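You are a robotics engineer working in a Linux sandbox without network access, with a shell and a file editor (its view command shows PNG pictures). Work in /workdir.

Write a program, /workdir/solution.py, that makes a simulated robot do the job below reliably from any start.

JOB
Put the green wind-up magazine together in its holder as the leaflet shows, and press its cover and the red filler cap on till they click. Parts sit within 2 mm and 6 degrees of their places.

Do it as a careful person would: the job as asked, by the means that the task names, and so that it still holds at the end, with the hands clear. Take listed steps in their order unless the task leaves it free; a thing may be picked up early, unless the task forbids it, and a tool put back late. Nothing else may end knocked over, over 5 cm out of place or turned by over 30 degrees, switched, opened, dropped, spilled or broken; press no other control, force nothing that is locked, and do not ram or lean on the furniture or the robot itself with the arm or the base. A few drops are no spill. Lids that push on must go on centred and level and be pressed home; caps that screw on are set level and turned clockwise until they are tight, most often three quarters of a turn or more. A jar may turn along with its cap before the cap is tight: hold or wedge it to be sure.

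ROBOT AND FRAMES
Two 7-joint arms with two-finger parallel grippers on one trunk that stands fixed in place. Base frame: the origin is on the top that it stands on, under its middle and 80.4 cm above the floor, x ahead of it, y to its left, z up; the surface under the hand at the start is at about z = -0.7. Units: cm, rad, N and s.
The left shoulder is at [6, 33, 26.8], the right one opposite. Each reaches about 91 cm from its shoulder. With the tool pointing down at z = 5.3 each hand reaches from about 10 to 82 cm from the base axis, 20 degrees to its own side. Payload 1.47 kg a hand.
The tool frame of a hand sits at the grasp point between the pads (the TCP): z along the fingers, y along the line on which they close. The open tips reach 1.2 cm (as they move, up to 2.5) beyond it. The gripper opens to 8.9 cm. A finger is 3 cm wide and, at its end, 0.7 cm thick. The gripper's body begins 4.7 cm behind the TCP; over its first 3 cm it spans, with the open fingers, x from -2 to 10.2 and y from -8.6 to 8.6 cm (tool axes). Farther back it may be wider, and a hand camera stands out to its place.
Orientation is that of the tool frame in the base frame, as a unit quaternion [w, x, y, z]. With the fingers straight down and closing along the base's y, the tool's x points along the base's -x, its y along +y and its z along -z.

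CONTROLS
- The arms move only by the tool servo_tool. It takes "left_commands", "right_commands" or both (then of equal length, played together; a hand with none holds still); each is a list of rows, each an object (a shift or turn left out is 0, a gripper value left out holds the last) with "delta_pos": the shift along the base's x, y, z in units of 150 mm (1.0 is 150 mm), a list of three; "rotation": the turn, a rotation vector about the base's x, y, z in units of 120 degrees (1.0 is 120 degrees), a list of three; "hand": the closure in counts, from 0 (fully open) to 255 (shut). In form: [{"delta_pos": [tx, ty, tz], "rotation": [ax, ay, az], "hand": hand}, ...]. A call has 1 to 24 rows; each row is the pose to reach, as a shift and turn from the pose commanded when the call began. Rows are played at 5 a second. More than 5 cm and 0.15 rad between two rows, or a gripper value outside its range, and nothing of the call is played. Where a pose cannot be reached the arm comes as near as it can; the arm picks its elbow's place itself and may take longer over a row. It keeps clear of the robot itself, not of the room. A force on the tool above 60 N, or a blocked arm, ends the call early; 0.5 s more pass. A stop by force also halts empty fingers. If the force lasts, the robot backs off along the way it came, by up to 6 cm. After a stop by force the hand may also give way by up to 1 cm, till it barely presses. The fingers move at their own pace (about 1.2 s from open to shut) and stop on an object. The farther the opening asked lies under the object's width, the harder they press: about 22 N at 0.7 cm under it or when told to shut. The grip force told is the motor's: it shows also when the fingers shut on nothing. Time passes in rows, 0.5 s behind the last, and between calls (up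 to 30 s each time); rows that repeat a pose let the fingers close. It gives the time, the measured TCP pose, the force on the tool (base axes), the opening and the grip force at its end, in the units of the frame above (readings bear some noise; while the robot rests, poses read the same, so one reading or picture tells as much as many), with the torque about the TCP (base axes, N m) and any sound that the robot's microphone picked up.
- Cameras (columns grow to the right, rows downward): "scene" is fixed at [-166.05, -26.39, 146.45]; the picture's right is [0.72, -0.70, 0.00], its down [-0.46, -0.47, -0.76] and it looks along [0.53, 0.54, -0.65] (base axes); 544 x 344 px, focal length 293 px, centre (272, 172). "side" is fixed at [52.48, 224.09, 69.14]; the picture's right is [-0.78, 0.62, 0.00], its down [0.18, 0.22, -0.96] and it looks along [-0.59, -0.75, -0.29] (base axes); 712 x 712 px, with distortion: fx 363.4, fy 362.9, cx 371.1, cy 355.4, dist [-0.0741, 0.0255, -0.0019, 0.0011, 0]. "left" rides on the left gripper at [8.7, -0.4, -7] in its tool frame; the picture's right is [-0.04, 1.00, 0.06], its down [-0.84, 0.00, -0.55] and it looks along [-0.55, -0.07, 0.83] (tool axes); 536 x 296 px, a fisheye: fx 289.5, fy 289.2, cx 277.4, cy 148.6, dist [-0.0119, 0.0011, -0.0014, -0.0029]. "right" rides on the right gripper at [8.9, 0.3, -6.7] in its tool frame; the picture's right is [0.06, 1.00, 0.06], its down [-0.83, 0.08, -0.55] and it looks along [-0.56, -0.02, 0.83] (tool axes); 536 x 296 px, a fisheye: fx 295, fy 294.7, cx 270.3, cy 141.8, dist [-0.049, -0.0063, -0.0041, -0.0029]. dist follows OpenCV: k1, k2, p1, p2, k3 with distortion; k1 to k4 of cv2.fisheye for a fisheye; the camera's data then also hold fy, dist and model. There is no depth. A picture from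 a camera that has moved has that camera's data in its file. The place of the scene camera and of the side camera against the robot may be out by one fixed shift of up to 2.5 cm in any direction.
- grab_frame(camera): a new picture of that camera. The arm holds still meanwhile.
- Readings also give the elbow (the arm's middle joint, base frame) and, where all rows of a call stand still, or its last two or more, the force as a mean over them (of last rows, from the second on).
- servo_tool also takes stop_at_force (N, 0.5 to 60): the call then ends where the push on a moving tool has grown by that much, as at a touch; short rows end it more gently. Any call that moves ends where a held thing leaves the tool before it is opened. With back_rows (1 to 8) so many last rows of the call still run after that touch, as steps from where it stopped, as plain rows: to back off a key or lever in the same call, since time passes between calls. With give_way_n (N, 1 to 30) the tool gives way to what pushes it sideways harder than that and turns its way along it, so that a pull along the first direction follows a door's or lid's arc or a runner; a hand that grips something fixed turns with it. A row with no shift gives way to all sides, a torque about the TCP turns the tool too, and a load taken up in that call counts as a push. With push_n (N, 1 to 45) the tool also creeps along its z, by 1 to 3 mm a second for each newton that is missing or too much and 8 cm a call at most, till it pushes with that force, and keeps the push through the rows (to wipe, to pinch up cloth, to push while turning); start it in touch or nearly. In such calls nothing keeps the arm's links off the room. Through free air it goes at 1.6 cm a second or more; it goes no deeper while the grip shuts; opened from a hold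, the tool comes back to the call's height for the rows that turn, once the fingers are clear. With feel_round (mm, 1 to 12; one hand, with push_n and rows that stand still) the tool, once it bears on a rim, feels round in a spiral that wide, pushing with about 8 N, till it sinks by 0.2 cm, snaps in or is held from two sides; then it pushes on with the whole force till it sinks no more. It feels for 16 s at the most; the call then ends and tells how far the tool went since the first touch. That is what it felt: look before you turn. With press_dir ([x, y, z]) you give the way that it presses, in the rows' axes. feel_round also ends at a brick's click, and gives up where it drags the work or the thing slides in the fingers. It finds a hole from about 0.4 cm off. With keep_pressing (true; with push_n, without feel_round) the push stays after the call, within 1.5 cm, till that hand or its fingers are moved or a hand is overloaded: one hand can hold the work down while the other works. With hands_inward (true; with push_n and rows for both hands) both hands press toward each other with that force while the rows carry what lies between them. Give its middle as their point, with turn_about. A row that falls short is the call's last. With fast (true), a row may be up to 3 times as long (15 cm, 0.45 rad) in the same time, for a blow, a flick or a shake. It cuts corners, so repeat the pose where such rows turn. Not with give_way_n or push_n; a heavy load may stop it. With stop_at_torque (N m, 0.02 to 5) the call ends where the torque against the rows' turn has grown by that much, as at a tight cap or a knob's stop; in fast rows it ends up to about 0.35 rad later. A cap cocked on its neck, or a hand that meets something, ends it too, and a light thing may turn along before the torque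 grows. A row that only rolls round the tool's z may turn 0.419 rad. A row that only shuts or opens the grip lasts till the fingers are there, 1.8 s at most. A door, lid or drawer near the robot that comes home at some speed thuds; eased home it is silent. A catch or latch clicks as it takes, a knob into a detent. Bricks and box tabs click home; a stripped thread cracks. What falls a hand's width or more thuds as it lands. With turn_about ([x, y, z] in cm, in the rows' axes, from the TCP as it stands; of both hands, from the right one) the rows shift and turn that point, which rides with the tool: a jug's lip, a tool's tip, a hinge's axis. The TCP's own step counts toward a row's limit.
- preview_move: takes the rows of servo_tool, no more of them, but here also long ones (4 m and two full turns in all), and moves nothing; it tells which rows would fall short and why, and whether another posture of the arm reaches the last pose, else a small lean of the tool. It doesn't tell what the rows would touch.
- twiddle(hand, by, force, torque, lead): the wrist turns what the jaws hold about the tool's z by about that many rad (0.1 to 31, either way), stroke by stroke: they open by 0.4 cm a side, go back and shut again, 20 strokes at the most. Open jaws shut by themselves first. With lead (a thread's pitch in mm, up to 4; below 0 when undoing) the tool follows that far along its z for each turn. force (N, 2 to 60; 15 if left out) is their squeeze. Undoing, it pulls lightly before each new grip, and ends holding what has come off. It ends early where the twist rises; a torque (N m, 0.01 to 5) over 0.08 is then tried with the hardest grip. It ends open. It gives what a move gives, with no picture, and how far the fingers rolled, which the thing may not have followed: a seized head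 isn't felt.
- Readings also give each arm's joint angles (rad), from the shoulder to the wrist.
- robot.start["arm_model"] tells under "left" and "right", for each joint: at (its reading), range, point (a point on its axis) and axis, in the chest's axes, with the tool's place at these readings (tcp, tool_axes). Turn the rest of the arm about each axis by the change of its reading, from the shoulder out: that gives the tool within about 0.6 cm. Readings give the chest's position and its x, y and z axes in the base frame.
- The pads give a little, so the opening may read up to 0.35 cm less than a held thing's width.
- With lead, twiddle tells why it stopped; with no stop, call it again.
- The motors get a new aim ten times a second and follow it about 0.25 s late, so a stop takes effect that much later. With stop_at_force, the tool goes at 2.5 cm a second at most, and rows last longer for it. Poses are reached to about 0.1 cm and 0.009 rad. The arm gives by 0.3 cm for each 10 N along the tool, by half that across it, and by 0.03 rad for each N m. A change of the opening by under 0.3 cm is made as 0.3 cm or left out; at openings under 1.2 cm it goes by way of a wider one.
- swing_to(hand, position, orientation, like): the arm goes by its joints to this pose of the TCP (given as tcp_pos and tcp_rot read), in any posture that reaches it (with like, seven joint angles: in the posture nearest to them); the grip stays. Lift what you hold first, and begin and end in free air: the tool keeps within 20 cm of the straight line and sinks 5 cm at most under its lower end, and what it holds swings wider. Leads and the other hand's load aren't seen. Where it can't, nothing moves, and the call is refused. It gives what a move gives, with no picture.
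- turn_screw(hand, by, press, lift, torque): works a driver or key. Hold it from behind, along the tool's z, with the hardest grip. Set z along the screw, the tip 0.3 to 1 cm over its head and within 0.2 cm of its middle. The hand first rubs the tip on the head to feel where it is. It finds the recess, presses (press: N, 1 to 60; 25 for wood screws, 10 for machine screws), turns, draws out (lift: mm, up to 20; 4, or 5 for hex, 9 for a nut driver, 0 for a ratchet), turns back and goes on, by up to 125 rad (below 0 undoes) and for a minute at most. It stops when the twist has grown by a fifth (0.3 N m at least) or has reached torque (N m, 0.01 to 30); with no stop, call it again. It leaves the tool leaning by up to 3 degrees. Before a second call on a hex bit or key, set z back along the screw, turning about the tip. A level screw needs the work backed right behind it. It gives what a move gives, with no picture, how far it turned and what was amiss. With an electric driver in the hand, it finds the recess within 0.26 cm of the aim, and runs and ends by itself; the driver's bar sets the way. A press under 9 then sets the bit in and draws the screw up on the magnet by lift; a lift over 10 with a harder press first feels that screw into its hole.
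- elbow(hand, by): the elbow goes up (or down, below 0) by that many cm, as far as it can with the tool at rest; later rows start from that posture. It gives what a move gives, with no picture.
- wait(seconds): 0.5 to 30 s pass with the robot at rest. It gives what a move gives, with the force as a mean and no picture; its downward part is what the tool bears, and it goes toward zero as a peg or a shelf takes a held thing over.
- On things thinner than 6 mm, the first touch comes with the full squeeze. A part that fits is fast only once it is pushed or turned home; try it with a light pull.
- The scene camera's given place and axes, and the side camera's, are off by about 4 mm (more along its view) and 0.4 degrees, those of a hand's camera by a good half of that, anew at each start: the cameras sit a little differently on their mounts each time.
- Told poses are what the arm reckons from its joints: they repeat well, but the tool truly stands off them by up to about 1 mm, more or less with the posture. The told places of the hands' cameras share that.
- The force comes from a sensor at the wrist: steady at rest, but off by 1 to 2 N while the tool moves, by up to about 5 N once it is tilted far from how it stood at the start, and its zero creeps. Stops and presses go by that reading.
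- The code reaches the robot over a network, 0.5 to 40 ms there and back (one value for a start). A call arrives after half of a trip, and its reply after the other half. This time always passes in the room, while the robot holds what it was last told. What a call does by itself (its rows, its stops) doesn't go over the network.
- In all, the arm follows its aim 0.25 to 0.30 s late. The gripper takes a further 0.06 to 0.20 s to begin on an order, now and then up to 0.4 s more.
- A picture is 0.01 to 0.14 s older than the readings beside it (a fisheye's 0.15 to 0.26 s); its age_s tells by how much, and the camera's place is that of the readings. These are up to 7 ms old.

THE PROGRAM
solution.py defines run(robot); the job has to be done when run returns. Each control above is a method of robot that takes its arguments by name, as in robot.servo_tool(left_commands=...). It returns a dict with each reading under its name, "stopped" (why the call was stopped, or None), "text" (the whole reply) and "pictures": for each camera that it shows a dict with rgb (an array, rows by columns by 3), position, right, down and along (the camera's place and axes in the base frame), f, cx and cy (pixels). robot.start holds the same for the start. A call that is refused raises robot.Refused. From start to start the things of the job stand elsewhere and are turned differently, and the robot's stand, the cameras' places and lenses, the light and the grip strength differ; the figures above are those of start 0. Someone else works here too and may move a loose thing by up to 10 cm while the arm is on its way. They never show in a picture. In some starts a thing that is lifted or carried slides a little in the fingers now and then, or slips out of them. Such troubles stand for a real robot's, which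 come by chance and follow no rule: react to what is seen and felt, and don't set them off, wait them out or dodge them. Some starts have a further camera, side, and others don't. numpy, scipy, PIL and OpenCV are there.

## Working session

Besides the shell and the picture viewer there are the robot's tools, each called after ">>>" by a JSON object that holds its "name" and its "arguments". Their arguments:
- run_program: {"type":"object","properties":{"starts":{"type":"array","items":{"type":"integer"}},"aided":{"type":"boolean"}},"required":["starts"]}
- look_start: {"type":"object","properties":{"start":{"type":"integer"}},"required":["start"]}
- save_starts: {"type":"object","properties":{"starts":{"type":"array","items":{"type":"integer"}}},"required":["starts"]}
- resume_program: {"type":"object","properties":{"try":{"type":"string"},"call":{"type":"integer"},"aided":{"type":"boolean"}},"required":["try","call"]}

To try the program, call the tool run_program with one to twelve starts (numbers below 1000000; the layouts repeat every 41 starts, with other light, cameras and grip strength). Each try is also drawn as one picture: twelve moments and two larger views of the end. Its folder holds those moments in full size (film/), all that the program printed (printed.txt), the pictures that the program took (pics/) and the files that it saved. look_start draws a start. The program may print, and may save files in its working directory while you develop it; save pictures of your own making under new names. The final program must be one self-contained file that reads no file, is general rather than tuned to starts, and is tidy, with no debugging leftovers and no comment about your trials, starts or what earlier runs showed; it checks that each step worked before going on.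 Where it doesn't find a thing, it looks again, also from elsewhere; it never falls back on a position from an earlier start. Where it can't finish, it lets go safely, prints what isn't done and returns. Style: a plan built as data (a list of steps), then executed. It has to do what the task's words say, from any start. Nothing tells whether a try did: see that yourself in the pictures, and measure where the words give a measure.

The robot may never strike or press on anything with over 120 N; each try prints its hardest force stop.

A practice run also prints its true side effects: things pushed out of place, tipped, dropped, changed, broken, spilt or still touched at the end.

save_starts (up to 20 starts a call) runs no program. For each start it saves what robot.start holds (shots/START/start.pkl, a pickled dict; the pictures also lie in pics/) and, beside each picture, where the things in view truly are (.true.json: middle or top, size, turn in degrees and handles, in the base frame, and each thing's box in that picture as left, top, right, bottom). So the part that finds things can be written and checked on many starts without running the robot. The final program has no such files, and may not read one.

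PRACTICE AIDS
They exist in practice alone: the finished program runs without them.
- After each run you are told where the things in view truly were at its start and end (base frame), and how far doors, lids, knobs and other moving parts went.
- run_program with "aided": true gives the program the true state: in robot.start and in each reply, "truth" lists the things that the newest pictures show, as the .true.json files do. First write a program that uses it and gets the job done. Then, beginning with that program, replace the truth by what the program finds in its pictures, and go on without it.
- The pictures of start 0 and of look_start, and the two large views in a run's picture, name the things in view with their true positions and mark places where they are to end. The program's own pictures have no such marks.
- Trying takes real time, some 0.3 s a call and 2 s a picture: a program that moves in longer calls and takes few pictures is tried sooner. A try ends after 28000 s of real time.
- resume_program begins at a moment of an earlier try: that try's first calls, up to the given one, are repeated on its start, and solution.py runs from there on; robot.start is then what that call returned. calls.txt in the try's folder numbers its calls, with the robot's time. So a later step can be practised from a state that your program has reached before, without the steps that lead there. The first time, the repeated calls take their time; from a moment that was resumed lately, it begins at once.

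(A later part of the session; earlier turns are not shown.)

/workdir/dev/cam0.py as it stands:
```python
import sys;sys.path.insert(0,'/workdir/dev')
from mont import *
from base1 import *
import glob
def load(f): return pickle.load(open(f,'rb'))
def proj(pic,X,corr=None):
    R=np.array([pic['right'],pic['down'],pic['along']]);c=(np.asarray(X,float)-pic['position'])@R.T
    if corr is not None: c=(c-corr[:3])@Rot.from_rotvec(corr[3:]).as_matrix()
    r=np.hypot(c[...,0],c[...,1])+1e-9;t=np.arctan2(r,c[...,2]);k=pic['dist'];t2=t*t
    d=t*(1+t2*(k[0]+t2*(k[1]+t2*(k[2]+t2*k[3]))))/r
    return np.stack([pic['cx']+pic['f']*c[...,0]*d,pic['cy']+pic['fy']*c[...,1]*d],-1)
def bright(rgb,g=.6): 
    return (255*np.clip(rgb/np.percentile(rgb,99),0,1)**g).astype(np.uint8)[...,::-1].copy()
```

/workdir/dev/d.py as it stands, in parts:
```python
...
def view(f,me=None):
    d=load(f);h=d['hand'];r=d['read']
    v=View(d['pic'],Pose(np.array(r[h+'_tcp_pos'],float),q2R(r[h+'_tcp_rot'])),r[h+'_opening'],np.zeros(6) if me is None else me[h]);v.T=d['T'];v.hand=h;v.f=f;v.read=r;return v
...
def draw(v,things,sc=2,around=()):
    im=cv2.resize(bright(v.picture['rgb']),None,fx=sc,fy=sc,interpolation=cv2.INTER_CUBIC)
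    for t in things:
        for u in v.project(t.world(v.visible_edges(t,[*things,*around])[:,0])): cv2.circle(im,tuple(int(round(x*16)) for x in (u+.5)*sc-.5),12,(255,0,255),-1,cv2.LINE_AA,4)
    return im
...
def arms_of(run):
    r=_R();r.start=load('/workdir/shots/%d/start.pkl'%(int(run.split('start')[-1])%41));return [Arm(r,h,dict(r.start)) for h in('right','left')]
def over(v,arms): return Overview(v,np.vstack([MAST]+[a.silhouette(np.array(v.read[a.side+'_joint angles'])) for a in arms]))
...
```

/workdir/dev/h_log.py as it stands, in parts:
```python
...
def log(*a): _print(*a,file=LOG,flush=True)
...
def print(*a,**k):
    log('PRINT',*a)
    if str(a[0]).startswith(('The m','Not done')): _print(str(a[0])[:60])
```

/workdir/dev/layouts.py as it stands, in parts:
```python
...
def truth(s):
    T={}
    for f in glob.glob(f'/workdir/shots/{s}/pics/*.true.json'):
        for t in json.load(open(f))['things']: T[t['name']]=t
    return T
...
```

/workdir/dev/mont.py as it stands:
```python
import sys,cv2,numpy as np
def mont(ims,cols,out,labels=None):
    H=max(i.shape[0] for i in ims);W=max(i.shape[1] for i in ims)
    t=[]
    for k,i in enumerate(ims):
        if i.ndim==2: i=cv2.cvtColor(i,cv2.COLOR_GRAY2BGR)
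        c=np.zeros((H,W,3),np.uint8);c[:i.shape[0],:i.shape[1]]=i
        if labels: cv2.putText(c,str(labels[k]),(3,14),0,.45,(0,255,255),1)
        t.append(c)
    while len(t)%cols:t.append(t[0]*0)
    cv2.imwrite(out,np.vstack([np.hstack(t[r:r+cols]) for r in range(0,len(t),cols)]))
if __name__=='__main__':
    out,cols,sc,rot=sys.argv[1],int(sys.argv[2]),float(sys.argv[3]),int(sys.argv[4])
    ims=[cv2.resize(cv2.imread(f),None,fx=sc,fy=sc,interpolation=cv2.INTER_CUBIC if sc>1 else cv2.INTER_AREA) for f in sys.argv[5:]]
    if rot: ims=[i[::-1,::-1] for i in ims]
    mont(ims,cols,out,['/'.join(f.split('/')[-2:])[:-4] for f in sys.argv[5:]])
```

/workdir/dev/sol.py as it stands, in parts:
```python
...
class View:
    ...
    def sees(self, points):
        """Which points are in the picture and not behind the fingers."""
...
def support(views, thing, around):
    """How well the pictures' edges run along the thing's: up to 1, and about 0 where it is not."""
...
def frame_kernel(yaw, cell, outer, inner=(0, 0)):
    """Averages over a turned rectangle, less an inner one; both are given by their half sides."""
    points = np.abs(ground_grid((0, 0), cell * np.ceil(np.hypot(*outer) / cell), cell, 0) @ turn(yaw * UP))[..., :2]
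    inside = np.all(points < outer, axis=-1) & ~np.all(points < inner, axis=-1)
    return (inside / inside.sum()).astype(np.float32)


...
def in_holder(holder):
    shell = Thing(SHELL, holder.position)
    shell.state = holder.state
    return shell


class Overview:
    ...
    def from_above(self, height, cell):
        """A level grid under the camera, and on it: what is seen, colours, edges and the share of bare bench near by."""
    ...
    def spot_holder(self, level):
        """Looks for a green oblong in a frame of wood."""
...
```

```bash
cd /workdir; cut -c1-150 runs/022_start176/log.txt | grep -v swing | head -50; cat dev/show.py; cat dev/d.py
```

```text
===== find the holder #0
  #1 t1.4 servo r [39.0, 3.02, 37.99] F [0.0, 0.2, -0.2] w 8.89 0.1  
  #2 t2.6 servo l [6.85, 73.03, 38.0] F [-0.2, 0.0, 0.0] w 8.89 0.0  
  #9 pic 001_first
route right [26. 24. 33.] room -4.6 n6 (0.2s)
  #15 pic 002_first
  #21 pic 003_first
  #24 pic 004_first
  #29 pic 005_first
PRINT Trying to find the holder: the holder with the green shell was not found.
  #30 t44.2 servo r [20.61, 6.91, 37.98] F [-0.5, -0.2, -1.1] w 8.89 0.1  
  #37 pic 006_first
  #43 pic 007_first
  #49 pic 008_first
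  #52 pic 009_first
  #57 pic 010_first
PRINT Trying to find the holder: the holder with the green shell was not found.
GAVE UP find the holder
PRINT Not done: find the holder; park the arms; survey the bench; calibrate the cameras; seat the spring drum; seat the winding wheel; seat the idler 
END calls 58 t 84.8 cpu 9 MB 193
"""show.py run n n n ... (negative: without overlay)"""
from d import *
ims=[];L=[]
for a in sys.argv[1:]:
    if 'start' in a: run=a;continue
    v=pic(run,abs(int(a)));ims.append(draw(v,list(v.things.values()) if int(a)>0 else [],1));L.append(v.f[14:-4])
mont(ims,2 if len(ims)<5 else 3,'/workdir/dev/c.png',L)
import sys,os;sys.path.insert(0,'/workdir/dev')
from cam0 import load,bright,mont,glob,q2R,pickle,time
import sol
from sol import *
def view(f,me=None):
    d=load(f);h=d['hand'];r=d['read']
    v=View(d['pic'],Pose(np.array(r[h+'_tcp_pos'],float),q2R(r[h+'_tcp_rot'])),r[h+'_opening'],np.zeros(6) if me is None else me[h]);v.T=d['T'];v.hand=h;v.f=f;v.read=r;return v
def views(run,tag,me=None): return [view(f,me) for f in sorted(glob.glob(f'{run}/*_{tag}.pkl'))]
def draw(v,things,sc=2,around=()):
    im=cv2.resize(bright(v.picture['rgb']),None,fx=sc,fy=sc,interpolation=cv2.INTER_CUBIC)
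    for t in things:
        for u in v.project(t.world(v.visible_edges(t,[*things,*around])[:,0])): cv2.circle(im,tuple(int(round(x*16)) for x in (u+.5)*sc-.5),12,(255,0,255),-1,cv2.LINE_AA,4)
    return im
def crop(im,u,w,h):
    im=cv2.copyMakeBorder(im,h,h,w,w,0);x,y=np.clip(np.array(u,int),0,np.array(im.shape[1::-1])-[2*w,2*h])+[w,h];return im[y-h//2:y+h//2,x-w//2:x+w//2]
SH=dict((s.name,s) for s in(DRUM,WHEEL,IDLER,FEED,TUBE,BALLAST,COVER,CAP))
def true_size(T): return (T['green magazine cover']['size'][0]/16.94,(T['green magazine cover']['size'][2]+T['green magazine shell']['size'][2]+T['winding wheel']['size'][2]+T['red filler cap']['size'][2])/(1.585+2.04+1.875+1.56))
def true_thing(T,shape):
    t=T[shape.name if shape.name in T else 'green magazine shell'];return Thing(shape,t['centre'][:2]+[t['foot_top_z'][0]],np.radians(t['yaw']),true_size(T))
np.set_printoptions(precision=2,suppress=True,linewidth=200)
class _R: pass
def arms_of(run):
    r=_R();r.start=load('/workdir/shots/%d/start.pkl'%(int(run.split('start')[-1])%41));return [Arm(r,h,dict(r.start)) for h in('right','left')]
def over(v,arms): return Overview(v,np.vstack([MAST]+[a.silhouette(np.array(v.read[a.side+'_joint angles'])) for a in arms]))
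def prep(run):
    me={h:np.zeros(6) for h in('left','right')}
    V=views(run,'first',me)+views(run,'over',me)
    if len(V)<5: return None
    A=arms_of(run);O=[over(v,A) for v in V]
    for o in O:
        h=o.spot_holder(-.5)
        if h and support([o.view],h,[in_holder(h)])>.3: break
    calibrate(V,h,h.free(1,X,Y,Z)+h.free(.05,YAW,SCALE));return O,h,V[-1].T
def lv(f):
    """view from a full run, with the program's beliefs"""
    d=load(f);v=view(f,d['me']);S=dict(SH,holder=HOLDER,shell=SHELL);v.things={}
    for n,st in d['things'].items(): t=Thing(S[n],st[:3]);t.state=st.copy();v.things[n]=t
    if 'shell' in v.things: v.things['shell'].state=v.things['holder'].state
    v.held=None
    if d['grip']: n,p,a=d['grip'];v.held=v.things[n]=v.things[n].moved_to(v.tool.carry(Pose(p,a).inverse()))
    return v
def pic(run,n): return lv(glob.glob(f'/workdir/runs/{run}/{n:03d}_*.pkl')[0])
def job_at(run,n):
    P=[pic(run,k) for k in range(1,n+1)];v=P[-1];r=_R();r.start=load('/workdir/shots/%d/start.pkl'%(int(run.split('start')[-1])%41));j=Job(r)
    j.arms[0].readings.update(v.read);me=load(v.f)['me']
    for a in j.arms:
        a.aim=a.pose;a.mount_error[:]=me[a.side];a.parking=np.array(([p for p in P if p.hand!=a.side] or [p for p in(pic(run,k) for k in range(n,min(n+15,len(glob.glob(f'/workdir/runs/{run}/*.pkl'))))) if p.hand!=a.side] or P)[-1].read[a.side+'_joint angles'])
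        if a.side==v.hand: j.working=a
    j.holder,j.shell=v.things['holder'],v.things['shell'];j.loose={t.shape:t for k,t in v.things.items() if k in SH}
    zone=WORK_ZONE*np.sign(j.holder.pose.axes[0,1]);j.space.allow(np.c_[j.holder.pose.world(zone),np.zeros(len(zone))])
    for p in P: p.mount_error=me[p.hand]
    j.O=[over(p,j.arms) for p in P if p.eye[2]>24 and 'cal' not in p.f];j.overviews=j.O[:];j.relief=Relief(j.holder,j.space.feet);j.surveys=1;[setattr(t,"merit",1.) for t in j.loose.values()];j.carve();return j
def relief_im(j,T):
    im=cv2.resize(cv2.applyColorMap((j.space.heights*8).astype(np.uint8),cv2.COLORMAP_TURBO)[::-1,::-1],None,fx=4,fy=4,interpolation=0)
    P=lambda x,y:(int((119.5-y)*4),int((99.5-x)*4))
    for n,t in T.items():
        if 'centre' not in t: continue
        Q=turn(np.radians(t['yaw'])*UP)[:2,:2];cv2.polylines(im,[np.array([P(*(t['centre'][:2]+Q@(np.array(k)*t['size'][:2])/2)) for k in((1,1),(1,-1),(-1,-1),(-1,1))])],True,(255,255,255))
    return crop(im,P(*j.holder.state[:2]),536,340)
def scatter(x,y,c,s,lab=''):
    im=np.full((330,420,3),255,np.uint8);x,y=np.array(x),np.array(y);P=lambda a,b:(int(30+380*(a-x.min())/np.ptp(x)),int(305-295*(b-y.min())/np.ptp(y)))
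    for v,ax in((x,0),(y,1)):
        st=[k for k in(.05,.1,.2,.5,1,2,5,10,20) if np.ptp(v)/k<13][0]
        for t in np.arange(np.ceil(v.min()/st)*st,v.max(),st):
            a,b=(P(t,y.min()),P(t,y.max())) if ax==0 else (P(x.min(),t),P(x.max(),t));cv2.line(im,a,b,(220,)*3);cv2.putText(im,'%g'%round(t,2),(a[0]-8,a[1]+14) if ax==0 else (2,a[1]),0,.33,(0,0,0))
    K=dict(g=(0,170,0),c=(255,200,0),k=(0,0,0),r=(0,0,255),m=(255,0,255))
    for a,b,k,r in zip(x,y,c,np.broadcast_to(s,len(x))): cv2.circle(im,P(a,b),int(r),K[k],-1,cv2.LINE_AA)
    cv2.putText(im,lab,(120,328),0,.38,(0,0,0));return im
```

```bash
cd /workdir && sed -n '/calibrate the cam/,$p' runs/022_start189/log.txt | grep -v "swing\| pic " | cut -c1-210 | head -50
```

```text
===== calibrate the cameras #48
calibrate 7 views 0.59 [29.976  9.692  0.702 -1.525  0.966  0.914] true 0.02,0.01,-0.00 yaw 0 me [ 0.222  0.04   0.288 -0.005  0.004  0.003] (1.3s)
support calibrate shell 0.55  (0.0s)
support calibrate shell 0.39  (0.0s)
  #81 t119.2 servo l [20.0, 9.28, 4.53] F [-0.2, -0.5, 0.0] w 8.9 0.1  
  #82 t121.6 servo l [20.0, 9.28, 4.53] F [-0.1, -0.3, 0.1] w 0.0 22.4  
  #83 t123.7 servo l [20.01, 9.2, 3.75] F [-0.1, -0.2, 0.3] w 0.0 21.8 {'stop_at_force': 3.5} {'stopped': "stopped in row 8 (left hand): the force on the tool changed by as much as was asked; the commanded pose
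  #84 t124.8 servo l [20.04, 9.17, 3.75] F [0.0, -0.1, 0.2] w 0.0 22.3 {'stop_at_force': 3.5} {'stopped': "stopped in row 3 (left hand): the force on the tool changed by as much as was asked; the commanded pose
lower touch 1.43 xy [ 0.053 -0.061] (0.0s)
  #85 t125.9 servo l [19.96, 9.26, 6.93] F [-0.2, -0.6, -0.2] w 0.0 22.3  
PRINT Trying to calibrate the cameras: the work was not felt at the height at which it was seen.
  #86 t127.3 servo l [19.94, 9.18, 10.93] F [0.0, -0.4, -0.1] w 0.0 22.5  
  #87 t131.1 servo l [19.94, 9.19, 10.9] F [0.0, -0.4, -0.2] w 8.9 0.2  
calibrate 7 views 0.59 [29.972  9.702  0.654 -1.527  0.967  0.914] true 0.03,-0.00,0.05 yaw 0 me [ 0.225  0.041  0.311 -0.004  0.003  0.004] (1.2s)
support calibrate shell 0.54  (0.0s)
support calibrate shell 0.38  (0.0s)
  #120 t169.3 servo l [20.0, 9.28, 4.48] F [0.0, -0.7, 0.1] w 8.9 0.0  
  #121 t171.7 servo l [20.0, 9.28, 4.47] F [0.0, -0.8, 0.1] w 0.0 20.5  
  #122 t173.8 servo l [20.01, 9.2, 3.75] F [0.3, -0.5, 0.8] w 0.0 20.8 {'stop_at_force': 3.5} {'stopped': "stopped in row 8 (left hand): the force on the tool changed by as much as was asked; the commanded pose
  #123 t174.8 servo l [20.03, 9.2, 3.75] F [0.2, -0.8, 0.6] w 0.0 20.2 {'stop_at_force': 3.5} {'stopped': "stopped in row 2 (left hand): the force on the tool changed by as much as was asked; the commanded pose
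lower touch 1.48 xy [ 0.048 -0.062] (0.0s)
  #124 t176.0 servo l [19.98, 9.3, 6.87] F [0.2, -0.7, 0.1] w 0.0 20.7  
PRINT Trying to calibrate the cameras: the work was not felt at the height at which it was seen.
  #125 t177.3 servo l [19.94, 9.26, 10.85] F [0.2, -0.3, -0.2] w 0.0 20.8  
  #126 t180.8 servo l [19.95, 9.28, 10.84] F [0.1, -0.5, 0.0] w 8.83 0.1  
calibrate 7 views 0.60 [29.971  9.703  0.666 -1.528  0.967  0.908] true 0.03,-0.00,0.03 yaw 1 me [ 0.26   0.015  0.311 -0.006  0.002  0.005] (1.3s)
support calibrate shell 0.54  (0.0s)
support calibrate shell 0.38  (0.0s)
  #159 t219.5 servo l [20.0, 9.33, 4.5] F [0.1, -0.4, 0.3] w 8.83 0.0  
  #160 t221.9 servo l [19.98, 9.27, 4.47] F [0.1, -0.6, 0.1] w 0.0 20.0  
  #161 t223.9 servo l [19.99, 9.27, 3.75] F [0.0, -0.7, 1.0] w 0.0 20.0 {'stop_at_force': 3.5} {'stopped': "stopped in row 8 (left hand): the force on the tool changed by as much as was asked; the commanded pos
  #162 t224.9 servo l [20.02, 9.25, 3.75] F [0.0, -0.3, 0.7] w 0.0 19.6 {'stop_at_force': 3.5} {'stopped': "stopped in row 3 (left hand): the force on the tool changed by as much as was asked; the commanded pos
lower touch 1.46 xy [ 0.04  -0.024] (0.0s)
  #163 t226.1 servo l [19.99, 9.32, 6.84] F [0.4, -0.6, 0.2] w 0.0 19.6  
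PRINT Trying to calibrate the cameras: the work was not felt at the height at which it was seen.
  #164 t227.4 servo l [20.0, 9.29, 10.88] F [0.0, -0.4, 0.2] w 0.0 20.6  
GAVE UP calibrate the cameras
PRINT Not done: calibrate the cameras; seat the spring drum; seat the winding wheel; seat the idler gear; seat the feed gear; seat the orange feed tube; seat the ballast weight; lay the cover on; press the cove
END calls 167 t 234.9 cpu 25 MB 251
```

```bash
cd /workdir/dev; OMP_NUM_THREADS=1 python show.py 022_start176 -1 -2 -3 -4 -5 && grep swing ../runs/022_start176/log.txt | cut -c1-70 | head -18; python -c "
from layouts import truth
T=truth(12)
for n,t in T.items(): print(n,t.get('centre'),t.get('yaw'))
" | head -30
```

```text
  #3 t4.3 swing l [8.33, 65.9, 56.06] F [-0.1, -0.2, 0.3] w 8.89 0.0  
  #4 t5.3 swing r [39.05, 3.05, 40.2] F [0.1, -0.1, 0.4] w 8.89 0.1  
  #5 t8.4 swing r [25.59, 16.28, 40.14] F [0.0, 0.1, -0.2] w 8.89 0.1 
  #6 t11.5 swing r [19.46, 7.11, 40.12] F [1.0, -0.1, 0.7] w 8.89 0.1 
  #7 t12.5 swing r [19.5, 7.06, 35.18] F [1.1, -0.1, 0.4] w 8.89 0.1  
  #10 t15.8 swing r [19.44, 7.15, 45.12] F [0.9, -0.2, 0.6] w 8.89 0.0
  #11 t17.7 swing r [25.07, 13.08, 45.12] F [0.3, 0.1, 0.0] w 8.89 0.1
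  #12 t19.8 swing r [24.95, 25.4, 45.13] F [-0.6, -0.1, -0.6] w 8.89 0
  #13 t21.0 swing r [24.94, 25.43, 35.24] F [-0.4, 0.1, -0.7] w 8.89 0
  #16 t23.6 swing r [24.89, 25.38, 40.1] F [-0.3, 0.0, -1.0] w 8.89 0.
  #17 t26.3 swing r [35.97, 8.98, 40.18] F [0.7, -0.1, 0.5] w 8.89 0.0
  #18 t28.6 swing r [23.02, -7.42, 40.14] F [0.8, -0.1, 0.2] w 8.89 0.
  #19 t29.6 swing r [23.08, -7.37, 35.16] F [0.7, -0.4, 0.3] w 8.89 0.
  #22 t33.4 swing r [31.38, 13.13, 35.13] F [0.6, 0.0, 0.6] w 8.89 0.0
  #25 t36.0 swing r [31.46, 13.03, 40.13] F [0.8, -0.3, 0.4] w 8.89 0.
  #26 t40.6 swing r [20.58, 6.92, 40.12] F [-0.6, -0.1, -1.2] w 8.89 0
  #27 t41.6 swing r [20.58, 6.92, 35.13] F [-0.3, -0.3, -1.0] w 8.89 0
  #31 t45.1 swing r [20.61, 6.91, 37.96] F [-0.5, -0.3, -1.1] w 8.89 0
winding wheel [38.2, 18.6, 0.5] 136.0
spring drum [39.6, 52.4, 0.5] -85.0
idler gear [14.8, 51.9, 0.5] -2.0
feed gear [46.3, 43.8, 0.5] -176.0
orange feed tube [24.5, 40.3, 0.5] 174.0
ballast weight [49.3, 53.2, 0.5] -168.0
green magazine cover [43.3, 6.0, 0.4] -73.0
red filler cap [31.1, 47.2, 0.4] 141.0
pen pot [63.7, 6.2, 4.7] -118.0
black clamp nut [6.9, 97.3, 0.7] -134.0
wooden roof [27.2, 76.2, 1.8] -25.0
brass thumb nut [29.2, -13.4, 4.7] -95.0
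target rail [27.8, 91.6, 0.4] -12.0
green magazine shell [33.7, 33.8, 1.5] -95.0
black crank [28.9, -21.1, 5.4] -95.0
```

View /workdir/dev/c.png

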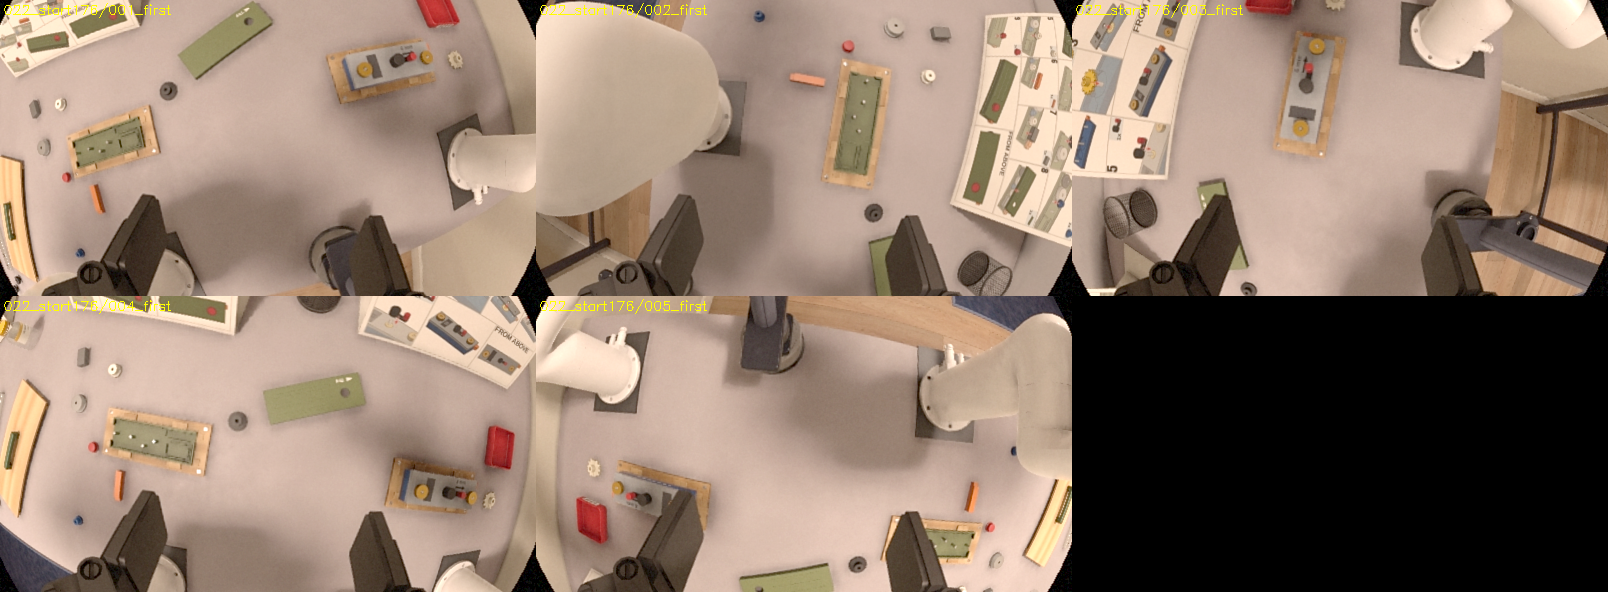

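```bash
cd /workdir/dev && cat > t40.py <<'P'
from d import *
def scores(o,level=-.5):
    cell=.4;grid,seen,colours,_,_=o.from_above(level+1.2,cell)
    red,yellow=colours[...,0].clip(-.3,.35)*seen,(colours@(.3,1,0)).clip(0,.3)*seen
    return grid,colours,red,yellow
runs=sorted(glob.glob('/workdir/runs/0*_start*'));done=set()
for run in runs[::-1]:
    s=int(run.split('start')[-1]);F=sorted(glob.glob(run+'/*_first.pkl'))
    if s in done or not F: continue
    done.add(s);A=arms_of(run);L=[]
    T={}
    for f in sorted(glob.glob(run+'/*.pkl'))[:14]: T.update(load(f)['T'])
    t=T.get('green magazine shell')
    if not t: continue
    for f in F[:2]:
        v=view(f);o=over(v,A);grid,c,red,yellow=scores(o);yaw=np.radians(t['yaw']);cell=.4
        if not v.sees(np.array([t['centre']])).all(): continue
        i,j=np.unravel_index(np.linalg.norm(grid[...,:2]-t['centre'][:2],axis=2).argmin(),red.shape)
        K=frame_kernel(yaw,cell,(8.3,2.8)),frame_kernel(yaw,cell,(10.6,4.4),(8.7,3.1)),frame_kernel(yaw,cell,(12.5,6.2),(11.3,5.0))
        R=[cv2.filter2D(red,-1,k) for k in K];Yl=[cv2.filter2D(yellow,-1,k) for k in K];sc=np.minimum(R[1]-R[0],1.5*(Yl[0]-Yl[2]))
        w=sc[max(i-3,0):i+4,max(j-3,0):j+4];a,b=np.unravel_index(w.argmax(),w.shape);i,j=max(i-3,0)+a,max(j-3,0)+b
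        L.append('r%.2f y%.2f f%.2f'%(R[1][i,j]-R[0][i,j],1.5*(Yl[0][i,j]-Yl[2][i,j]),Yl[1][i,j]))
    print(s,'|'.join(L),end='  ;  ')
P
OMP_NUM_THREADS=1 python t40.py
```

```text
190 r0.28 y0.32 f0.30|r0.28 y0.36 f0.30  ;  189 r0.29 y0.39 f0.29  ;  187 r0.25 y0.24 f0.27  ;  185 r0.29 y0.31 f0.28  ;  182 r0.26 y0.43 f0.28  ;  176 r0.22 y0.36 f0.29|r0.25 y0.42 f0.28  ;  154 r0.19 y0.34 f0.27|r0.23 y0.40 f0.29  ;  143 r0.24 y0.27 f0.28  ;  142 r0.30 y0.35 f0.30  ;  141 r0.24 y0.28 f0.23  ;  140 r0.31 y0.41 f0.29  ;  139 r0.20 y0.40 f0.22  ;  136 r0.25 y0.41 f0.29  ;  135 r0.16 y0.18 f0.20|r0.25 y0.39 f0.29  ;  133 r0.27 y0.31 f0.30  ;  131 r0.33 y0.41 f0.30  ;  128 r0.22 y0.26 f0.29  ;  125 r0.25 y0.43 f0.29|r0.26 y0.42 f0.29  ;  99 r0.28 y0.32 f0.29  ;  98 r0.19 y0.32 f0.21  ;  96 r0.27 y0.39 f0.30  ;  95 r0.27 y0.39 f0.29  ;  94 r0.28 y0.43 f0.29  ;  92 r0.26 y0.24 f0.29  ;  91 r0.29 y0.40 f0.30  ;  90 r0.26 y0.42 f0.30  ;  87 r0.28 y0.40 f0.30  ;  85 r0.22 y0.33 f0.29  ;  84 r0.27 y0.43 f0.29|r0.28 y0.40 f0.29  ;  113 r0.05 y0.19 f0.12|r0.19 y0.13 f0.20  ;  76 r0.20 y0.31 f0.25|r0.25 y0.35 f0.29  ;  75 r0.24 y0.34 f0.29  ;  74 r0.28 y0.25 f0.29  ;  73 r0.28 y0.37 f0.27  ;  72 r0.04 y0.14 f0.07|r0.29 y0.38 f0.29  ;  71 r0.28 y0.41 f0.30  ;  70 r0.26 y0.37 f0.25|r0.29 y0.39 f0.30  ;  69 r0.26 y0.44 f0.29  ;  68 r0.25 y0.42 f0.27|r0.27 y0.42 f0.27  ;  56 r0.26 y0.27 f0.30  ;  52 r0.18 y0.24 f0.20  ;  48 r0.23 y0.26 f0.29  ;  78 r0.29 y0.27 f0.29  ;  65 r0.19 y0.43 f0.23  ;  63 r0.27 y0.37 f0.30  ;  47 r0.27 y0.26 f0.25  ;  7 r0.22 y0.29 f0.23|r0.22 y0.20 f0.21  ;  6 r0.26 y0.29 f0.30  ;  4 r0.27 y0.37 f0.29|r0.24 y0.30 f0.29  ;  33 r0.28 y0.32 f0.30  ;  27 r0.22 y0.37 f0.26|r0.23 y0.41 f0.26  ;  0 r0.31 y0.40 f0.30  ;  5 r0.34 y0.43 f0.30  ;  1 r0.27 y0.39 f0.30  ;  9 r0.35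 y0.43 f0.30  ;  8 r0.27 y0.40 f0.29  ;  35 r0.25 y0.34 f0.30  ;  31 r0.20 y0.23 f0.27|r0.25 y0.24 f0.27  ;  3 r0.36 y0.39 f0.30  ;  29 r0.29 y0.40 f0.26  ;  2 r0.28 y0.44 f0.30  ;  
```

```bash
cd /workdir/dev && cat > t41.py <<'P'
from d import *
run='/workdir/runs/022_start176';A=arms_of(run);ims=[]
for f in sorted(glob.glob(run+'/*_first.pkl'))[:5]:
    v=view(f);o=over(v,A);h=o.spot_holder(-.5)
    print(f[-13:],o.colour,h and (h.state[:6],support([v],h,[in_holder(h)])))
    im=draw(v,[h,in_holder(h)] if h else [],1);im[v.open==0]//=3;ims.append(im)
mont(ims[:4],2,'c.png')
P
OMP_NUM_THREADS=1 python t41.py
```

```text
001_first.pkl [0.23 0.14 0.17] (array([34.08, 34.  ,  0.4 , -1.66,  0.99,  1.  ]), 0.5316846032448966)
002_first.pkl [0.23 0.14 0.04] (array([33.48, 34.12,  0.4 , -1.66,  0.99,  1.  ]), 0.5234312949276357)
003_first.pkl [0.23 0.14 0.23] None
004_first.pkl [0.23 0.14 0.19] (array([33.93, 34.2 ,  0.4 , -1.66,  1.  ,  1.  ]), 0.5168332460076315)
005_first.pkl [0.23 0.14 0.19] None
```

View /workdir/dev/c.png

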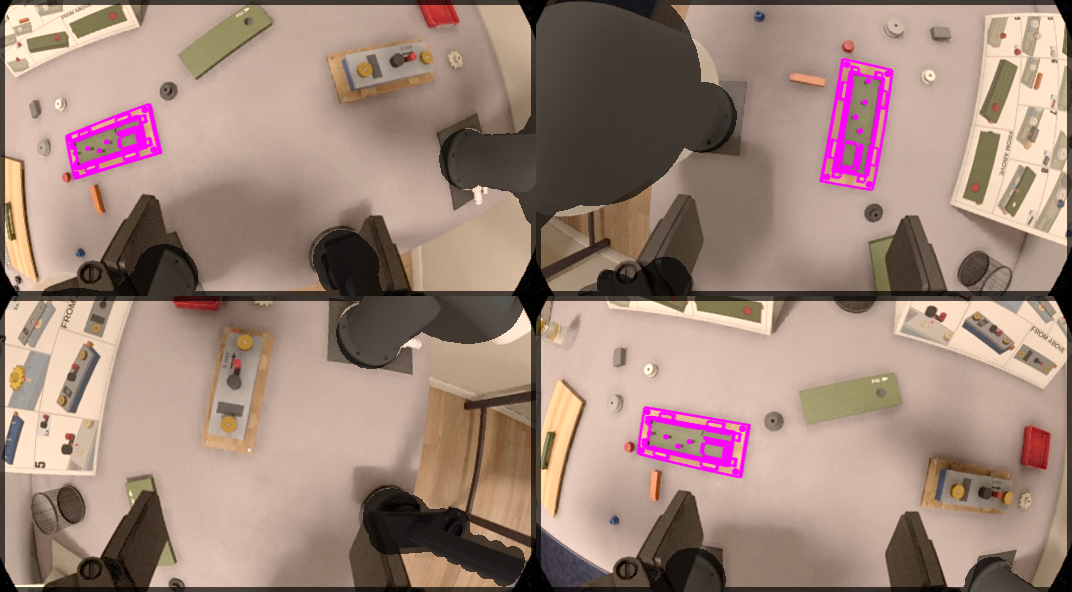

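```bash
cd /workdir/dev && python - <<'P'
from cam0 import load
import glob,re
for run in sorted(glob.glob('/workdir/runs/02[02]_start*')):
    s=int(run.split('start')[-1]);st=load(f'/workdir/shots/{s%41}/start.pkl');L=open(run+'/log.txt').read().split('\n')[1:3]
    print(s,st['right_tcp_pos'][:2],st['left_tcp_pos'][:2],[re.search(r'\[.*?\]',l).group() for l in L])
P
cat ev; cat sec
```

```text
125 [37.8, -10.23] [35.66, 29.51] ['[38.89, -4.49, 37.96]', '[41.29, 26.38, 38.0]']
128 [38.1, -8.95] [35.77, 29.4] ['[45.8, -6.4, 38.0]', '[49.78, 40.82, 38.03]']
131 [46.13, -4.35] [35.26, 29.98] ['[38.48, -7.16, 37.99]', '[38.85, 25.2, 38.02]']
133 [38.79, 5.34] [42.36, 50.54] ['[46.25, 0.5, 38.04]', '[39.86, 50.14, 38.03]']
135 [45.55, 8.0] [6.87, 73.04] ['[50.5, 5.04, 37.97]', '[36.91, 41.04, 38.03]']
136 [38.74, -5.76] [38.6, 25.52] ['[38.41, -7.52, 38.04]', '[32.91, 21.24, 37.98]']
139 [54.82, -2.15] [46.81, 41.74] ['[38.85, -3.75, 38.04]', '[37.22, 27.47, 38.07]']
140 [48.84, -11.86] [45.23, 28.35] ['[43.25, -16.47, 38.0]', '[39.17, 24.63, 37.99]']
141 [37.3, -11.82] [42.67, 17.98] ['[41.47, -20.62, 38.04]', '[42.14, 19.21, 38.04]']
142 [44.53, -12.64] [38.09, 26.28] ['[36.59, -13.88, 38.01]', '[44.47, 29.51, 38.06]']
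143 [45.61, 7.88] [40.15, 49.95] ['[45.93, 5.38, 37.99]', '[43.0, 44.95, 38.02]']
154 [45.91, 5.8] [6.81, 73.03] ['[51.43, 0.25, 37.99]', '[6.79, 73.04, 37.94]']
176 [45.55, 8.0] [6.87, 73.04] ['[39.0, 3.02, 37.99]', '[6.85, 73.03, 38.0]']
182 [37.3, -11.82] [42.67, 17.98] ['[45.07, -19.94, 37.98]', '[36.1, 15.17, 38.06]']
185 [37.13, -12.37] [39.67, 23.76] ['[43.84, -14.91, 38.01]', '[39.7, 29.11, 37.97]']
187 [45.63, 7.61] [39.98, 50.05] ['[46.04, 4.7, 38.06]', '[41.8, 50.46, 37.99]']
189 [46.21, 3.04] [47.44, 44.44] ['[51.53, -1.62, 38.05]', '[36.63, 47.33, 38.0]']
190 [38.96, 4.06] [33.77, 42.4] ['[45.5, 7.97, 38.04]', '[39.98, 50.05, 38.04]']
#!/bin/bash
# ev RUN from to [n]: events only, one line
/workdir/dev/sec "$1" "$2" "$3" | grep -v "^ #[0-9]* \(swing\|wait\)\|^route\|^sight_holder\|REFUSED" | awk '/ servo /{if(!/w [0-9.]+ [12][0-9]\./||seen++)next; sub(/.* w /,"w ");print;next} /^lower pick/{seen=0} {print}' | sed -E 's/ #[0-9]+ pic 0*([0-9]+)_.*/p\1/; s/support //; s/ xy \[.*//' | head -${4:-60} | tr '\n' ';'; echo
#!/bin/bash
# sec RUN from to : compact log section
awk "/$2/{p=1} p{print} p&&/$3/{exit}" /workdir/runs/$1/log.txt | sed -E "s/\{'stopped.*force on the tool.*/FORCE/; s/\{'(left|right) hand (out of reach|would fall)[^(]*\(row [0-9]+: (.{0,45}).*/SHORT \3/; s/\{'stop_at_force': [0-9.]*\}//; s/ \([0-9.]*s\)$//; s/green magazine |orange feed |red filler |spring |winding | weight| gear//g; s/, /,/g; s/ +/ /g; s/ t[0-9]+\.[0-9] / /; s/Trying to [^:]*: //; s/swing_to it found.*//; s/\{'stops so far[^}]*\}?//" | cut -c1-130
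```

```bash
cd /workdir && cat > dev/dr <<'P'
#!/bin/bash
# drop digest
grep -E "^(=====|DROP|best_lie|best_move|PRINT|GAVE|RESULT|find_part)" /workdir/runs/$1/log.txt | sed -n "/===== ${2:-seat the spring}/,/===== ${3:-zzz}/p" | sed -E 's/ \([0-9.]+s\)//; s/PRINT Trying to [^:]*:/!/; s/best_move .* (left|right) seat=(.)[a-z]* room/mv \1 \2/; s/find_part .*\[/fp [/; s/best_lie/bl/; s/===== (seat|lay|set) the/\n==/; s/true //; s/ pitch / p/; s/(spring drum|winding wheel|idler gear|feed gear|orange feed tube|ballast weight|green magazine cover|red filler cap) (is|was|did|does)/\2/' | tr '\n' '|' | sed 's/|==/\n==/g' | cut -c1-${4:-900}; echo
P
chmod +x dev/dr; dev/dr 022_start185
```

```text
== spring drum #119|fp [0.81] -0.16,0.00,-0.09|mv left T 2.7 p0.00 |DROP spring drum holder|! the is not in the fingers.|fp [0.07] -5.50,-4.67,1.77 TILT 21|fp [0.05] -5.50,-4.67,1.77 TILT 21|bl 2v 0.70 tilt 19 z 1.0 0.06,0.07,0.18 TILT 21|bl 5v 0.64 tilt 20 z 1.3 0.05,0.06,-0.15 TILT 21|mv left F 2.4 p-0.15 |fp [0.73] -0.02,0.11,-0.09|mv left T 3.4 p0.00 |RESULT -0.02,0.05,-0.12|
== winding wheel #214|fp [0.48] 0.07,0.05,-0.10|mv left T 3.2 p0.00 |DROP winding wheel bench|! the is not in the fingers.|fp [0.46] 0.01,0.16,-0.09|fp [0.66] 0.01,0.16,-0.09|bl 2v 0.79 tilt 157 z -1.1 0.08,0.39,0.69|bl 5v 0.53 tilt 0 z 0.0 -0.03,0.04,-0.12|mv left T 3.2 p0.00 |RESULT -0.01,-0.06,-0.12|
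== idler gear #295|fp [0.72] 0.13,0.13,-0.09|mv left T 2.5 p0.00 |DROP idler gear bench|! the is not in the fingers.|fp [0.58] -0.12,0.04,-0.09|fp [0.76] -0.12,0.04,-0.09|bl 2v 0.75 tilt 179 z 0.3 -0.01,0.07,-0.39|bl 5v 0.71 tilt 1 z 0.0 -0.04,0.03,-0.14|mv left F 2.5 p0.24 |fp [0.75] -0.02,0.01,-0.09|mv left T 2.6 p0.00 |RESULT -0.04,-0.04,-0.12|
== feed gear #406|fp [0.61] -0.08,0.28,-0.09|mv left F 2.6 p-0.48 |fp [0.61] -0.19,-0.01,-0.09|mv left T 2.7 p0.00 |DROP feed gear bench|! the is not in the fingers.|fp [0.52] 0.04,0.05,-0.09|fp [0.75] 0.04,0.05,-0.09|bl 2v 0.70 tilt 2 z 0.1 0.04,0.09,-0.22|bl 2v 0.70 tilt 2 z 0.1 0.04,0.09,-0.22|mv left F 2.4 p-0.51 |fp [0.72] -0.10,0.16,-0.09|mv left T 1.2 p0.00 |! there is no way to the feed gear.|fp [0.72] -0.10,0.16,-0.09|mv left F 2.9 p0.25 |fp [0.73] 0.03,0.01,-0.09|mv left T 2.9 p0.00 |RESULT -0.03,-0.02,-0.12|
== orange feed tube #558|fp [0.65] 0.24,-0.36,-0.10 yaw 176|mv left T 3.1 p0.00 |DROP orange feed tube bench|! the is not in the fingers.|fp [0.44] 0.07,-0.59,-0.09 yaw 179|fp [0.67] 0.07,-0.59,-0.09 yaw 179|bl 2v 0.68 tilt 7 z -0.1 -0.11,-0.05,-0.03 yaw 180|bl 5v 0.64 tilt 1 z -0.0 0.04,0.04,-0.04 yaw -0|mv left T 3.1 p0.01 |RESULT -0.07,-0.04,-0.12 yaw -0|
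== ballast weight #638|fp [0.63] -0.16,0.11,-0.10 yaw 1|mv left T 3.1 p0.00 |DROP ballast weight bench|! the is not in the fingers.|fp [0.40] 0.08,0.00,-0.09 yaw -2|fp [0.41] 0.08,0.00,-0.09 yaw -2|bl 2v 0.49 tilt 9 z 0.6 0.09,-0.01,-0.88 yaw -1|bl 5v 0.45 tilt 2 z -0.2 -0.02,0.13,0.07 yaw 1|mv left T 3.3 p-0.04 |RESULT -0.08,-0.13,-0.12 yaw -0|
== cover on #710|fp [0.47] -0.07,0.23,-0.09 yaw -178|mv left T 2.8 p0.00 |DROP green magazine cover holder|! the is not in the fingers.|fp [0.00] NONE|fp [0.12] -1.02,-3.98,1.40 yaw 177 TILT 33|bl 2v 0.48 tilt 31 z -0.1 -0.02,0.12,0.04 yaw -1 TILT 33|bl 5v 0.34 tilt 4 z 1.2 -0.02,0.06,-0.05 yaw -1 TILT 33|mv left F 1.9 p0.68 |! the fingers could not close on the green magazine cover.|fp [0.13] -0.39,0.16,1.40 yaw -179 TILT 33|fp [0.13] -0.39,0.16,1.40 yaw -179 TILT 33|bl 2v 0.46 tilt 33 z -0.2 -0.04,0.09,0.03 yaw -0 TILT 33|bl 5v 0.33 tilt 10 z 0.5 0.11,0.09,0.31 yaw -1 TILT 33|mv left F 2.9 p0.68 |fp [0.46] 0.19,0.39,-0.09 yaw 0|mv left T 2.8 p0.00 |RESULT -0.15,-0.07,0.05 yaw -0
===== press the cover till it clicks #850|RESULT -0.05,-0.06,-0.05 yaw -0|
== filler cap in #858|fp [0.72] -0.08,0.18,-0.09|mv left T 3.0 p0.00 |DROP red filler cap holder|! the is not in the fingers.|fp [0.55] 0.02,0.05,-0.09|fp [0.77] 0.02,0.05,-0.09|bl 2v 0.75 tilt 180 z 0.4 -0.31,0.12,-0.55|bl 5v 0.69 tilt 3 z -0.1 -0.01,0.07,0.01|mv left T 2.2 p0.03 |RESULT -0.10,-0.02,0.10
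===== press the filler cap till it clicks #935|RESULT -0.00,-0.02,-0.10|PRINT The magazine is assembled.|
```

```bash
cd /workdir; sed -i 's/|RESULT|find_part)/|RESULT)/' dev/dr; dev/dr 022_start187 "" "" 700;  dev/dr 022_start182 "" "" 700
```

```text
== spring drum #83|mv left T 3.5 p0.00 |DROP spring drum holder|! the is not in the fingers.|bl 2v 0.68 tilt 5 z 2.7 -0.02,0.02,-0.80|bl 5v 0.64 tilt 1 z 2.1 -0.03,-0.07,-0.03|mv left F 5.1 p0.01 |mv left T 3.5 p0.00 |RESULT 0.12,0.04,0.08|
== winding wheel #177|mv left T 3.3 p0.00 |DROP winding wheel bench|! the is not in the fingers.|bl 2v 0.79 tilt 160 z -1.2 -0.34,-0.12,0.95|bl 5v 0.58 tilt 177 z -1.4 -0.02,-0.07,1.31|mv left F 1.6 p-0.34 RIGHTING|! the fingers could not close on the winding wheel.|bl 2v 0.79 tilt 159 z -1.1 -0.15,0.30,0.84|bl 5v 0.58 tilt 163 z -1.7 -0.20,0.10,1.41|mv left F 0.5 p0.39 RIGHTING|! the fingers could not close on the winding wheel.|bl 2v 0.78 tilt 156 z -1.2 -0.23,-0.29,0.94|bl 5v 0.58 tilt 178 z -1.4 -0.03,-0.09,1.30|mv left F 1.7 p-0.34 RIGHTING|! the fingers could not close on the winding wheel.|bl 2v 0.80 tilt 160 z -1.2 -0.19,0.22,0.88|bl 5v 0.58 tilt 163 z -1.6 -0.22,0.09,1.38|mv right F
== idler gear #358|mv right T 0.9 p-0.34 |DROP idler gear bench|! the is not in the fingers.|bl 2v 0.44 tilt 179 z 0.7 0.05,-0.23,-0.72 TILT 102|bl 5v 0.38 tilt 101 z -0.1 -0.02,0.08,0.07 TILT 102|mv right F 0.5 p0.39 RIGHTING|bl 2v 0.47 tilt 177 z -0.4 0.10,0.31,0.31 TILT 102|bl 5v 0.50 tilt 103 z -0.1 -0.03,0.10,0.02 TILT 102|mv right F 0.7 p-0.01 RIGHTING|bl 2v 0.81 tilt 2 z 0.4 -0.11,0.06,-0.50|bl 5v 0.75 tilt 1 z 0.0 -0.08,0.06,-0.08|mv right T 2.9 p-0.01 |RESULT -0.01,-0.04,0.05|
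== feed gear #567|mv left T 2.5 p0.00 |DROP feed gear bench|! the is not in the fingers.|bl 2v 0.84 tilt 178 z 0.4 0.01,-0.12,-0.43 TILT 180|bl 5v 0.71 tilt 180 z -0.0 -0.02,-0.11,0.03 TILT 180|mv left F 2.4 p0.81 RIGHTING|bl 2v 0.43 tilt 106 z 0.3 -0.08,-0.09,-0.34 TILT 106|bl 5v 0.43 tilt 107 z -0.1 -0.05,-0.12,0.03 TILT 106|mv left F 1.4 p0.39 RIGHTING|! the was not found.|! no hand can look at the bench.|! no hand can look at the bench.|! no hand can look at the bench.|GAVE UP seat the feed gear|
== orange feed tube #700|! the was not found.|! no hand can look at the bench.|! no hand can look at the bench.|! no hand can look at the bench.|! no hand can look at the bench.|GAVE UP seat the orange feed tube|
== ballast weight #700|! the was not found.|! no hand can look at the bench.|! no hand can look at the bench.|! no hand can look at the bench.|! no hand can look at the bench.|GAVE UP seat the ballast weight|
== cover on #700|! the was not found.|! no hand can look at the bench.|! no hand can look at the bench.|! no hand can look at the bench.|! no hand can look at the bench.|GAVE UP lay the cover on|
== filler cap in #700|! the was not found.|! no hand can look at the bench.|! no hand can look at the bench.|! no hand can look at the bench.|! no hand can look at the bench.|GAVE UP set the filler cap in|PRINT The magazine is assembled.|


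== spring drum #121|mv right T 3.2 p0.00 |DROP spring drum holder|! the is not in the fingers.|bl 2v 0.42 tilt 177 z 0.7 -0.09,0.11,1.46 TILT 52|bl 5v 0.31 tilt 179 z 1.5 -0.07,-0.04,0.65 TILT 52|mv right F 2.8 p0.81 RIGHTING|bl 2v 0.29 tilt 101 z -0.1 0.03,0.01,-0.01 TILT 101|bl 5v 0.25 tilt 101 z -0.2 0.02,-0.00,0.06 TILT 101|! the was not found.|bl 2v 0.00 tilt 0 z 0.0 20.01,-28.00,0.81 TILT 101|bl 2v 0.00 tilt 0 z 0.0 20.01,-28.00,0.81 TILT 101|! no hand has room to take the spring drum.|bl 2v 0.00 tilt 0 z 0.0 20.21,-32.24,0.81 TILT 101|bl 2v 0.00 tilt 0 z 0.0 20.21,-32.24,0.81 TILT 101|! the was not found.|bl 2v 0.36 tilt 100 z -0.0 0.03,0.01,-0.10 TILT 101|bl 5v 0.28 tilt 100 z -0.2 -
== winding wheel #363|mv left T 3.2 p0.00 |DROP winding wheel bench|! the is not in the fingers.|bl 2v 0.87 tilt 161 z -0.6 0.20,0.27,0.43 TILT 180|bl 5v 0.80 tilt 177 z -0.1 -0.02,0.06,0.03 TILT 180|mv left F 2.3 p0.81 RIGHTING|bl 2v 0.73 tilt 144 z -0.7 0.64,0.39,0.71 TILT 124|bl 5v 0.65 tilt 124 z -0.1 0.01,0.00,0.03 TILT 124|mv left F 3.0 p-0.34 RIGHTING|bl 2v 0.89 tilt 158 z -0.9 0.08,0.25,0.70|bl 5v 0.80 tilt 176 z -1.3 -0.03,-0.06,1.22|mv left F 1.7 p0.61 RIGHTING|! the fingers could not close on the winding wheel.|bl 2v 0.86 tilt 156 z -1.0 -0.29,0.10,0.75|bl 5v 0.80 tilt 176 z -1.3 -0.01,-0.04,1.26|mv left F 1.6 p0.60 RIGHTING|! the fingers could not close on the winding wheel.|bl 2
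== idler gear #621|mv left T 3.1 p0.00 |DROP idler gear bench|! the is not in the fingers.|bl 2v 0.81 tilt 174 z -0.4 0.02,0.10,0.37 TILT 180|bl 5v 0.73 tilt 179 z -0.0 0.04,-0.03,0.02 TILT 180|mv left F 2.3 p0.81 RIGHTING|bl 2v 0.50 tilt 179 z 0.2 0.04,0.12,-0.16 TILT 103|bl 5v 0.47 tilt 103 z -0.0 0.02,0.04,0.02 TILT 103|mv left F 2.3 p-0.34 RIGHTING|bl 2v 0.80 tilt 1 z 0.6 0.04,0.00,-0.68|bl 5v 0.74 tilt 0 z 0.0 0.01,0.03,-0.03|mv left T 3.2 p0.00 |RESULT 0.03,0.02,0.04|
== feed gear #772|mv left T 3.3 p0.00 |DROP feed gear bench|! the is not in the fingers.|bl 2v 0.34 tilt 178 z 0.4 -0.06,-0.38,-0.09 TILT 106|bl 5v 0.37 tilt 106 z -0.1 0.00,-0.01,0.07 TILT 106|mv left F 2.3 p0.81 RIGHTING|bl 2v 0.65 tilt 14 z -0.4 -0.04,-0.17,0.15|bl 5v 0.63 tilt 1 z -0.0 0.02,0.02,-0.01|mv left T 3.3 p0.00 |RESULT -0.00,0.03,0.04|
== orange feed tube #899|mv left F 2.4 p-0.48 |mv left T 3.0 p0.00 |DROP orange feed tube holder|! the is not in the fingers.|bl 2v 0.75 tilt 6 z 0.4 -0.02,-0.04,-0.45 yaw -1 TILT 180|bl 5v 0.71 tilt 0 z -0.2 -0.02,-0.03,0.18 yaw -0 TILT 180|mv left T 2.9 p-0.00 |RESULT -0.02,-0.01,0.07 yaw -0 TILT 180|
== ballast weight #1003|mv left T 3.4 p0.00 |DROP ballast weight bench|! the is not in the fingers.|bl 2v 0.58 tilt 8 z -0.4 0.04,0.06,0.27 yaw -0|bl 5v 0.56 tilt 1 z -0.1 0.00,-0.01,0.09 yaw -0|mv left T 2.8 p-0.01 |RESULT 0.05,-0.06,0.03 yaw -0|
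== cover on #1078|mv left F 2.8 p-0.25 |mv left T 2.7 p0.00 |DROP green magazine cover holder|! the is not in the fingers.|bl 2v 0.64 tilt 32 z -0.2 -0.02,-0.02,0.22 yaw -0 TILT 33|bl 5v 0.37 tilt 16 z 0.1 -0.02,-0.08,0.15 yaw 2 TILT 33|mv left F 1.1 p-0.41 |mv left T 2.7 p0.00 |RESULT 0.00,0.10,0.06 yaw -0 TILT 1
===== press the cover till it clicks #1206|! the did not click.|bl 2v 0.71 tilt 2 z 1.7 -0.05,0.01,-0.08 yaw -0 TILT 1|bl 5v 0.65 tilt 1 z 1.9 -0.02,-0.00,-0.14 yaw 0 TILT 1|mv left F 4.0 p0.01 |mv left T 2.7 p0.00 |! the did not click.|bl 2v 0.62 tilt 2 z 1.7 0.05,-0.01,-0.08 yaw -0 TILT 1|bl 5v 0.62 tilt 1 z 1.9 0.04,-0.01,-0.14 yaw -0 TILT 1|mv left F 3.9 p0.01 |mv left T 2.7 p0.00 |! the did not click.|GAVE UP press the cover till it clicks|
== filler cap in #1393|mv right T 2.7 p0.00 |DROP red filler cap holder|! the is not in the fingers.|bl 2v 0.82 tilt 17 z -0.3 -0.09,-0.10,0.11 TILT 180|bl 5v 0.76 tilt 179 z -0.0 0.02,-0.01,0.05 TILT 180|mv right F 2.4 p0.81 RIGHTING|bl 2v 0.68 tilt 3 z -0.1 -0.00,-0.07,0.34 TILT 101|bl 5v 0.58 tilt 6 z 0.0 -0.02,-0.03,0.12 TILT 101|mv right T 3.0 p0.00 |! the does not sit in its place.|bl 2v 0.53 tilt 2 z 2.9 -0.04,0.05,0.59 TILT 88|bl 5v 0.50 tilt 12 z 3.3 0.10,-0.03,0.10 TILT 88|mv right F 5.3 p-0.21 |! the fingers could not close on the red filler cap.|bl 2v 0.51 tilt 12 z 3.9 -0.06,-0.13,-0.50 TILT 88|bl 5v 0.49 tilt 10 z 3.2 0.15,-0.04,0.22 TILT 88|mv right F 4.5 p-0.17 |! the fingers
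```

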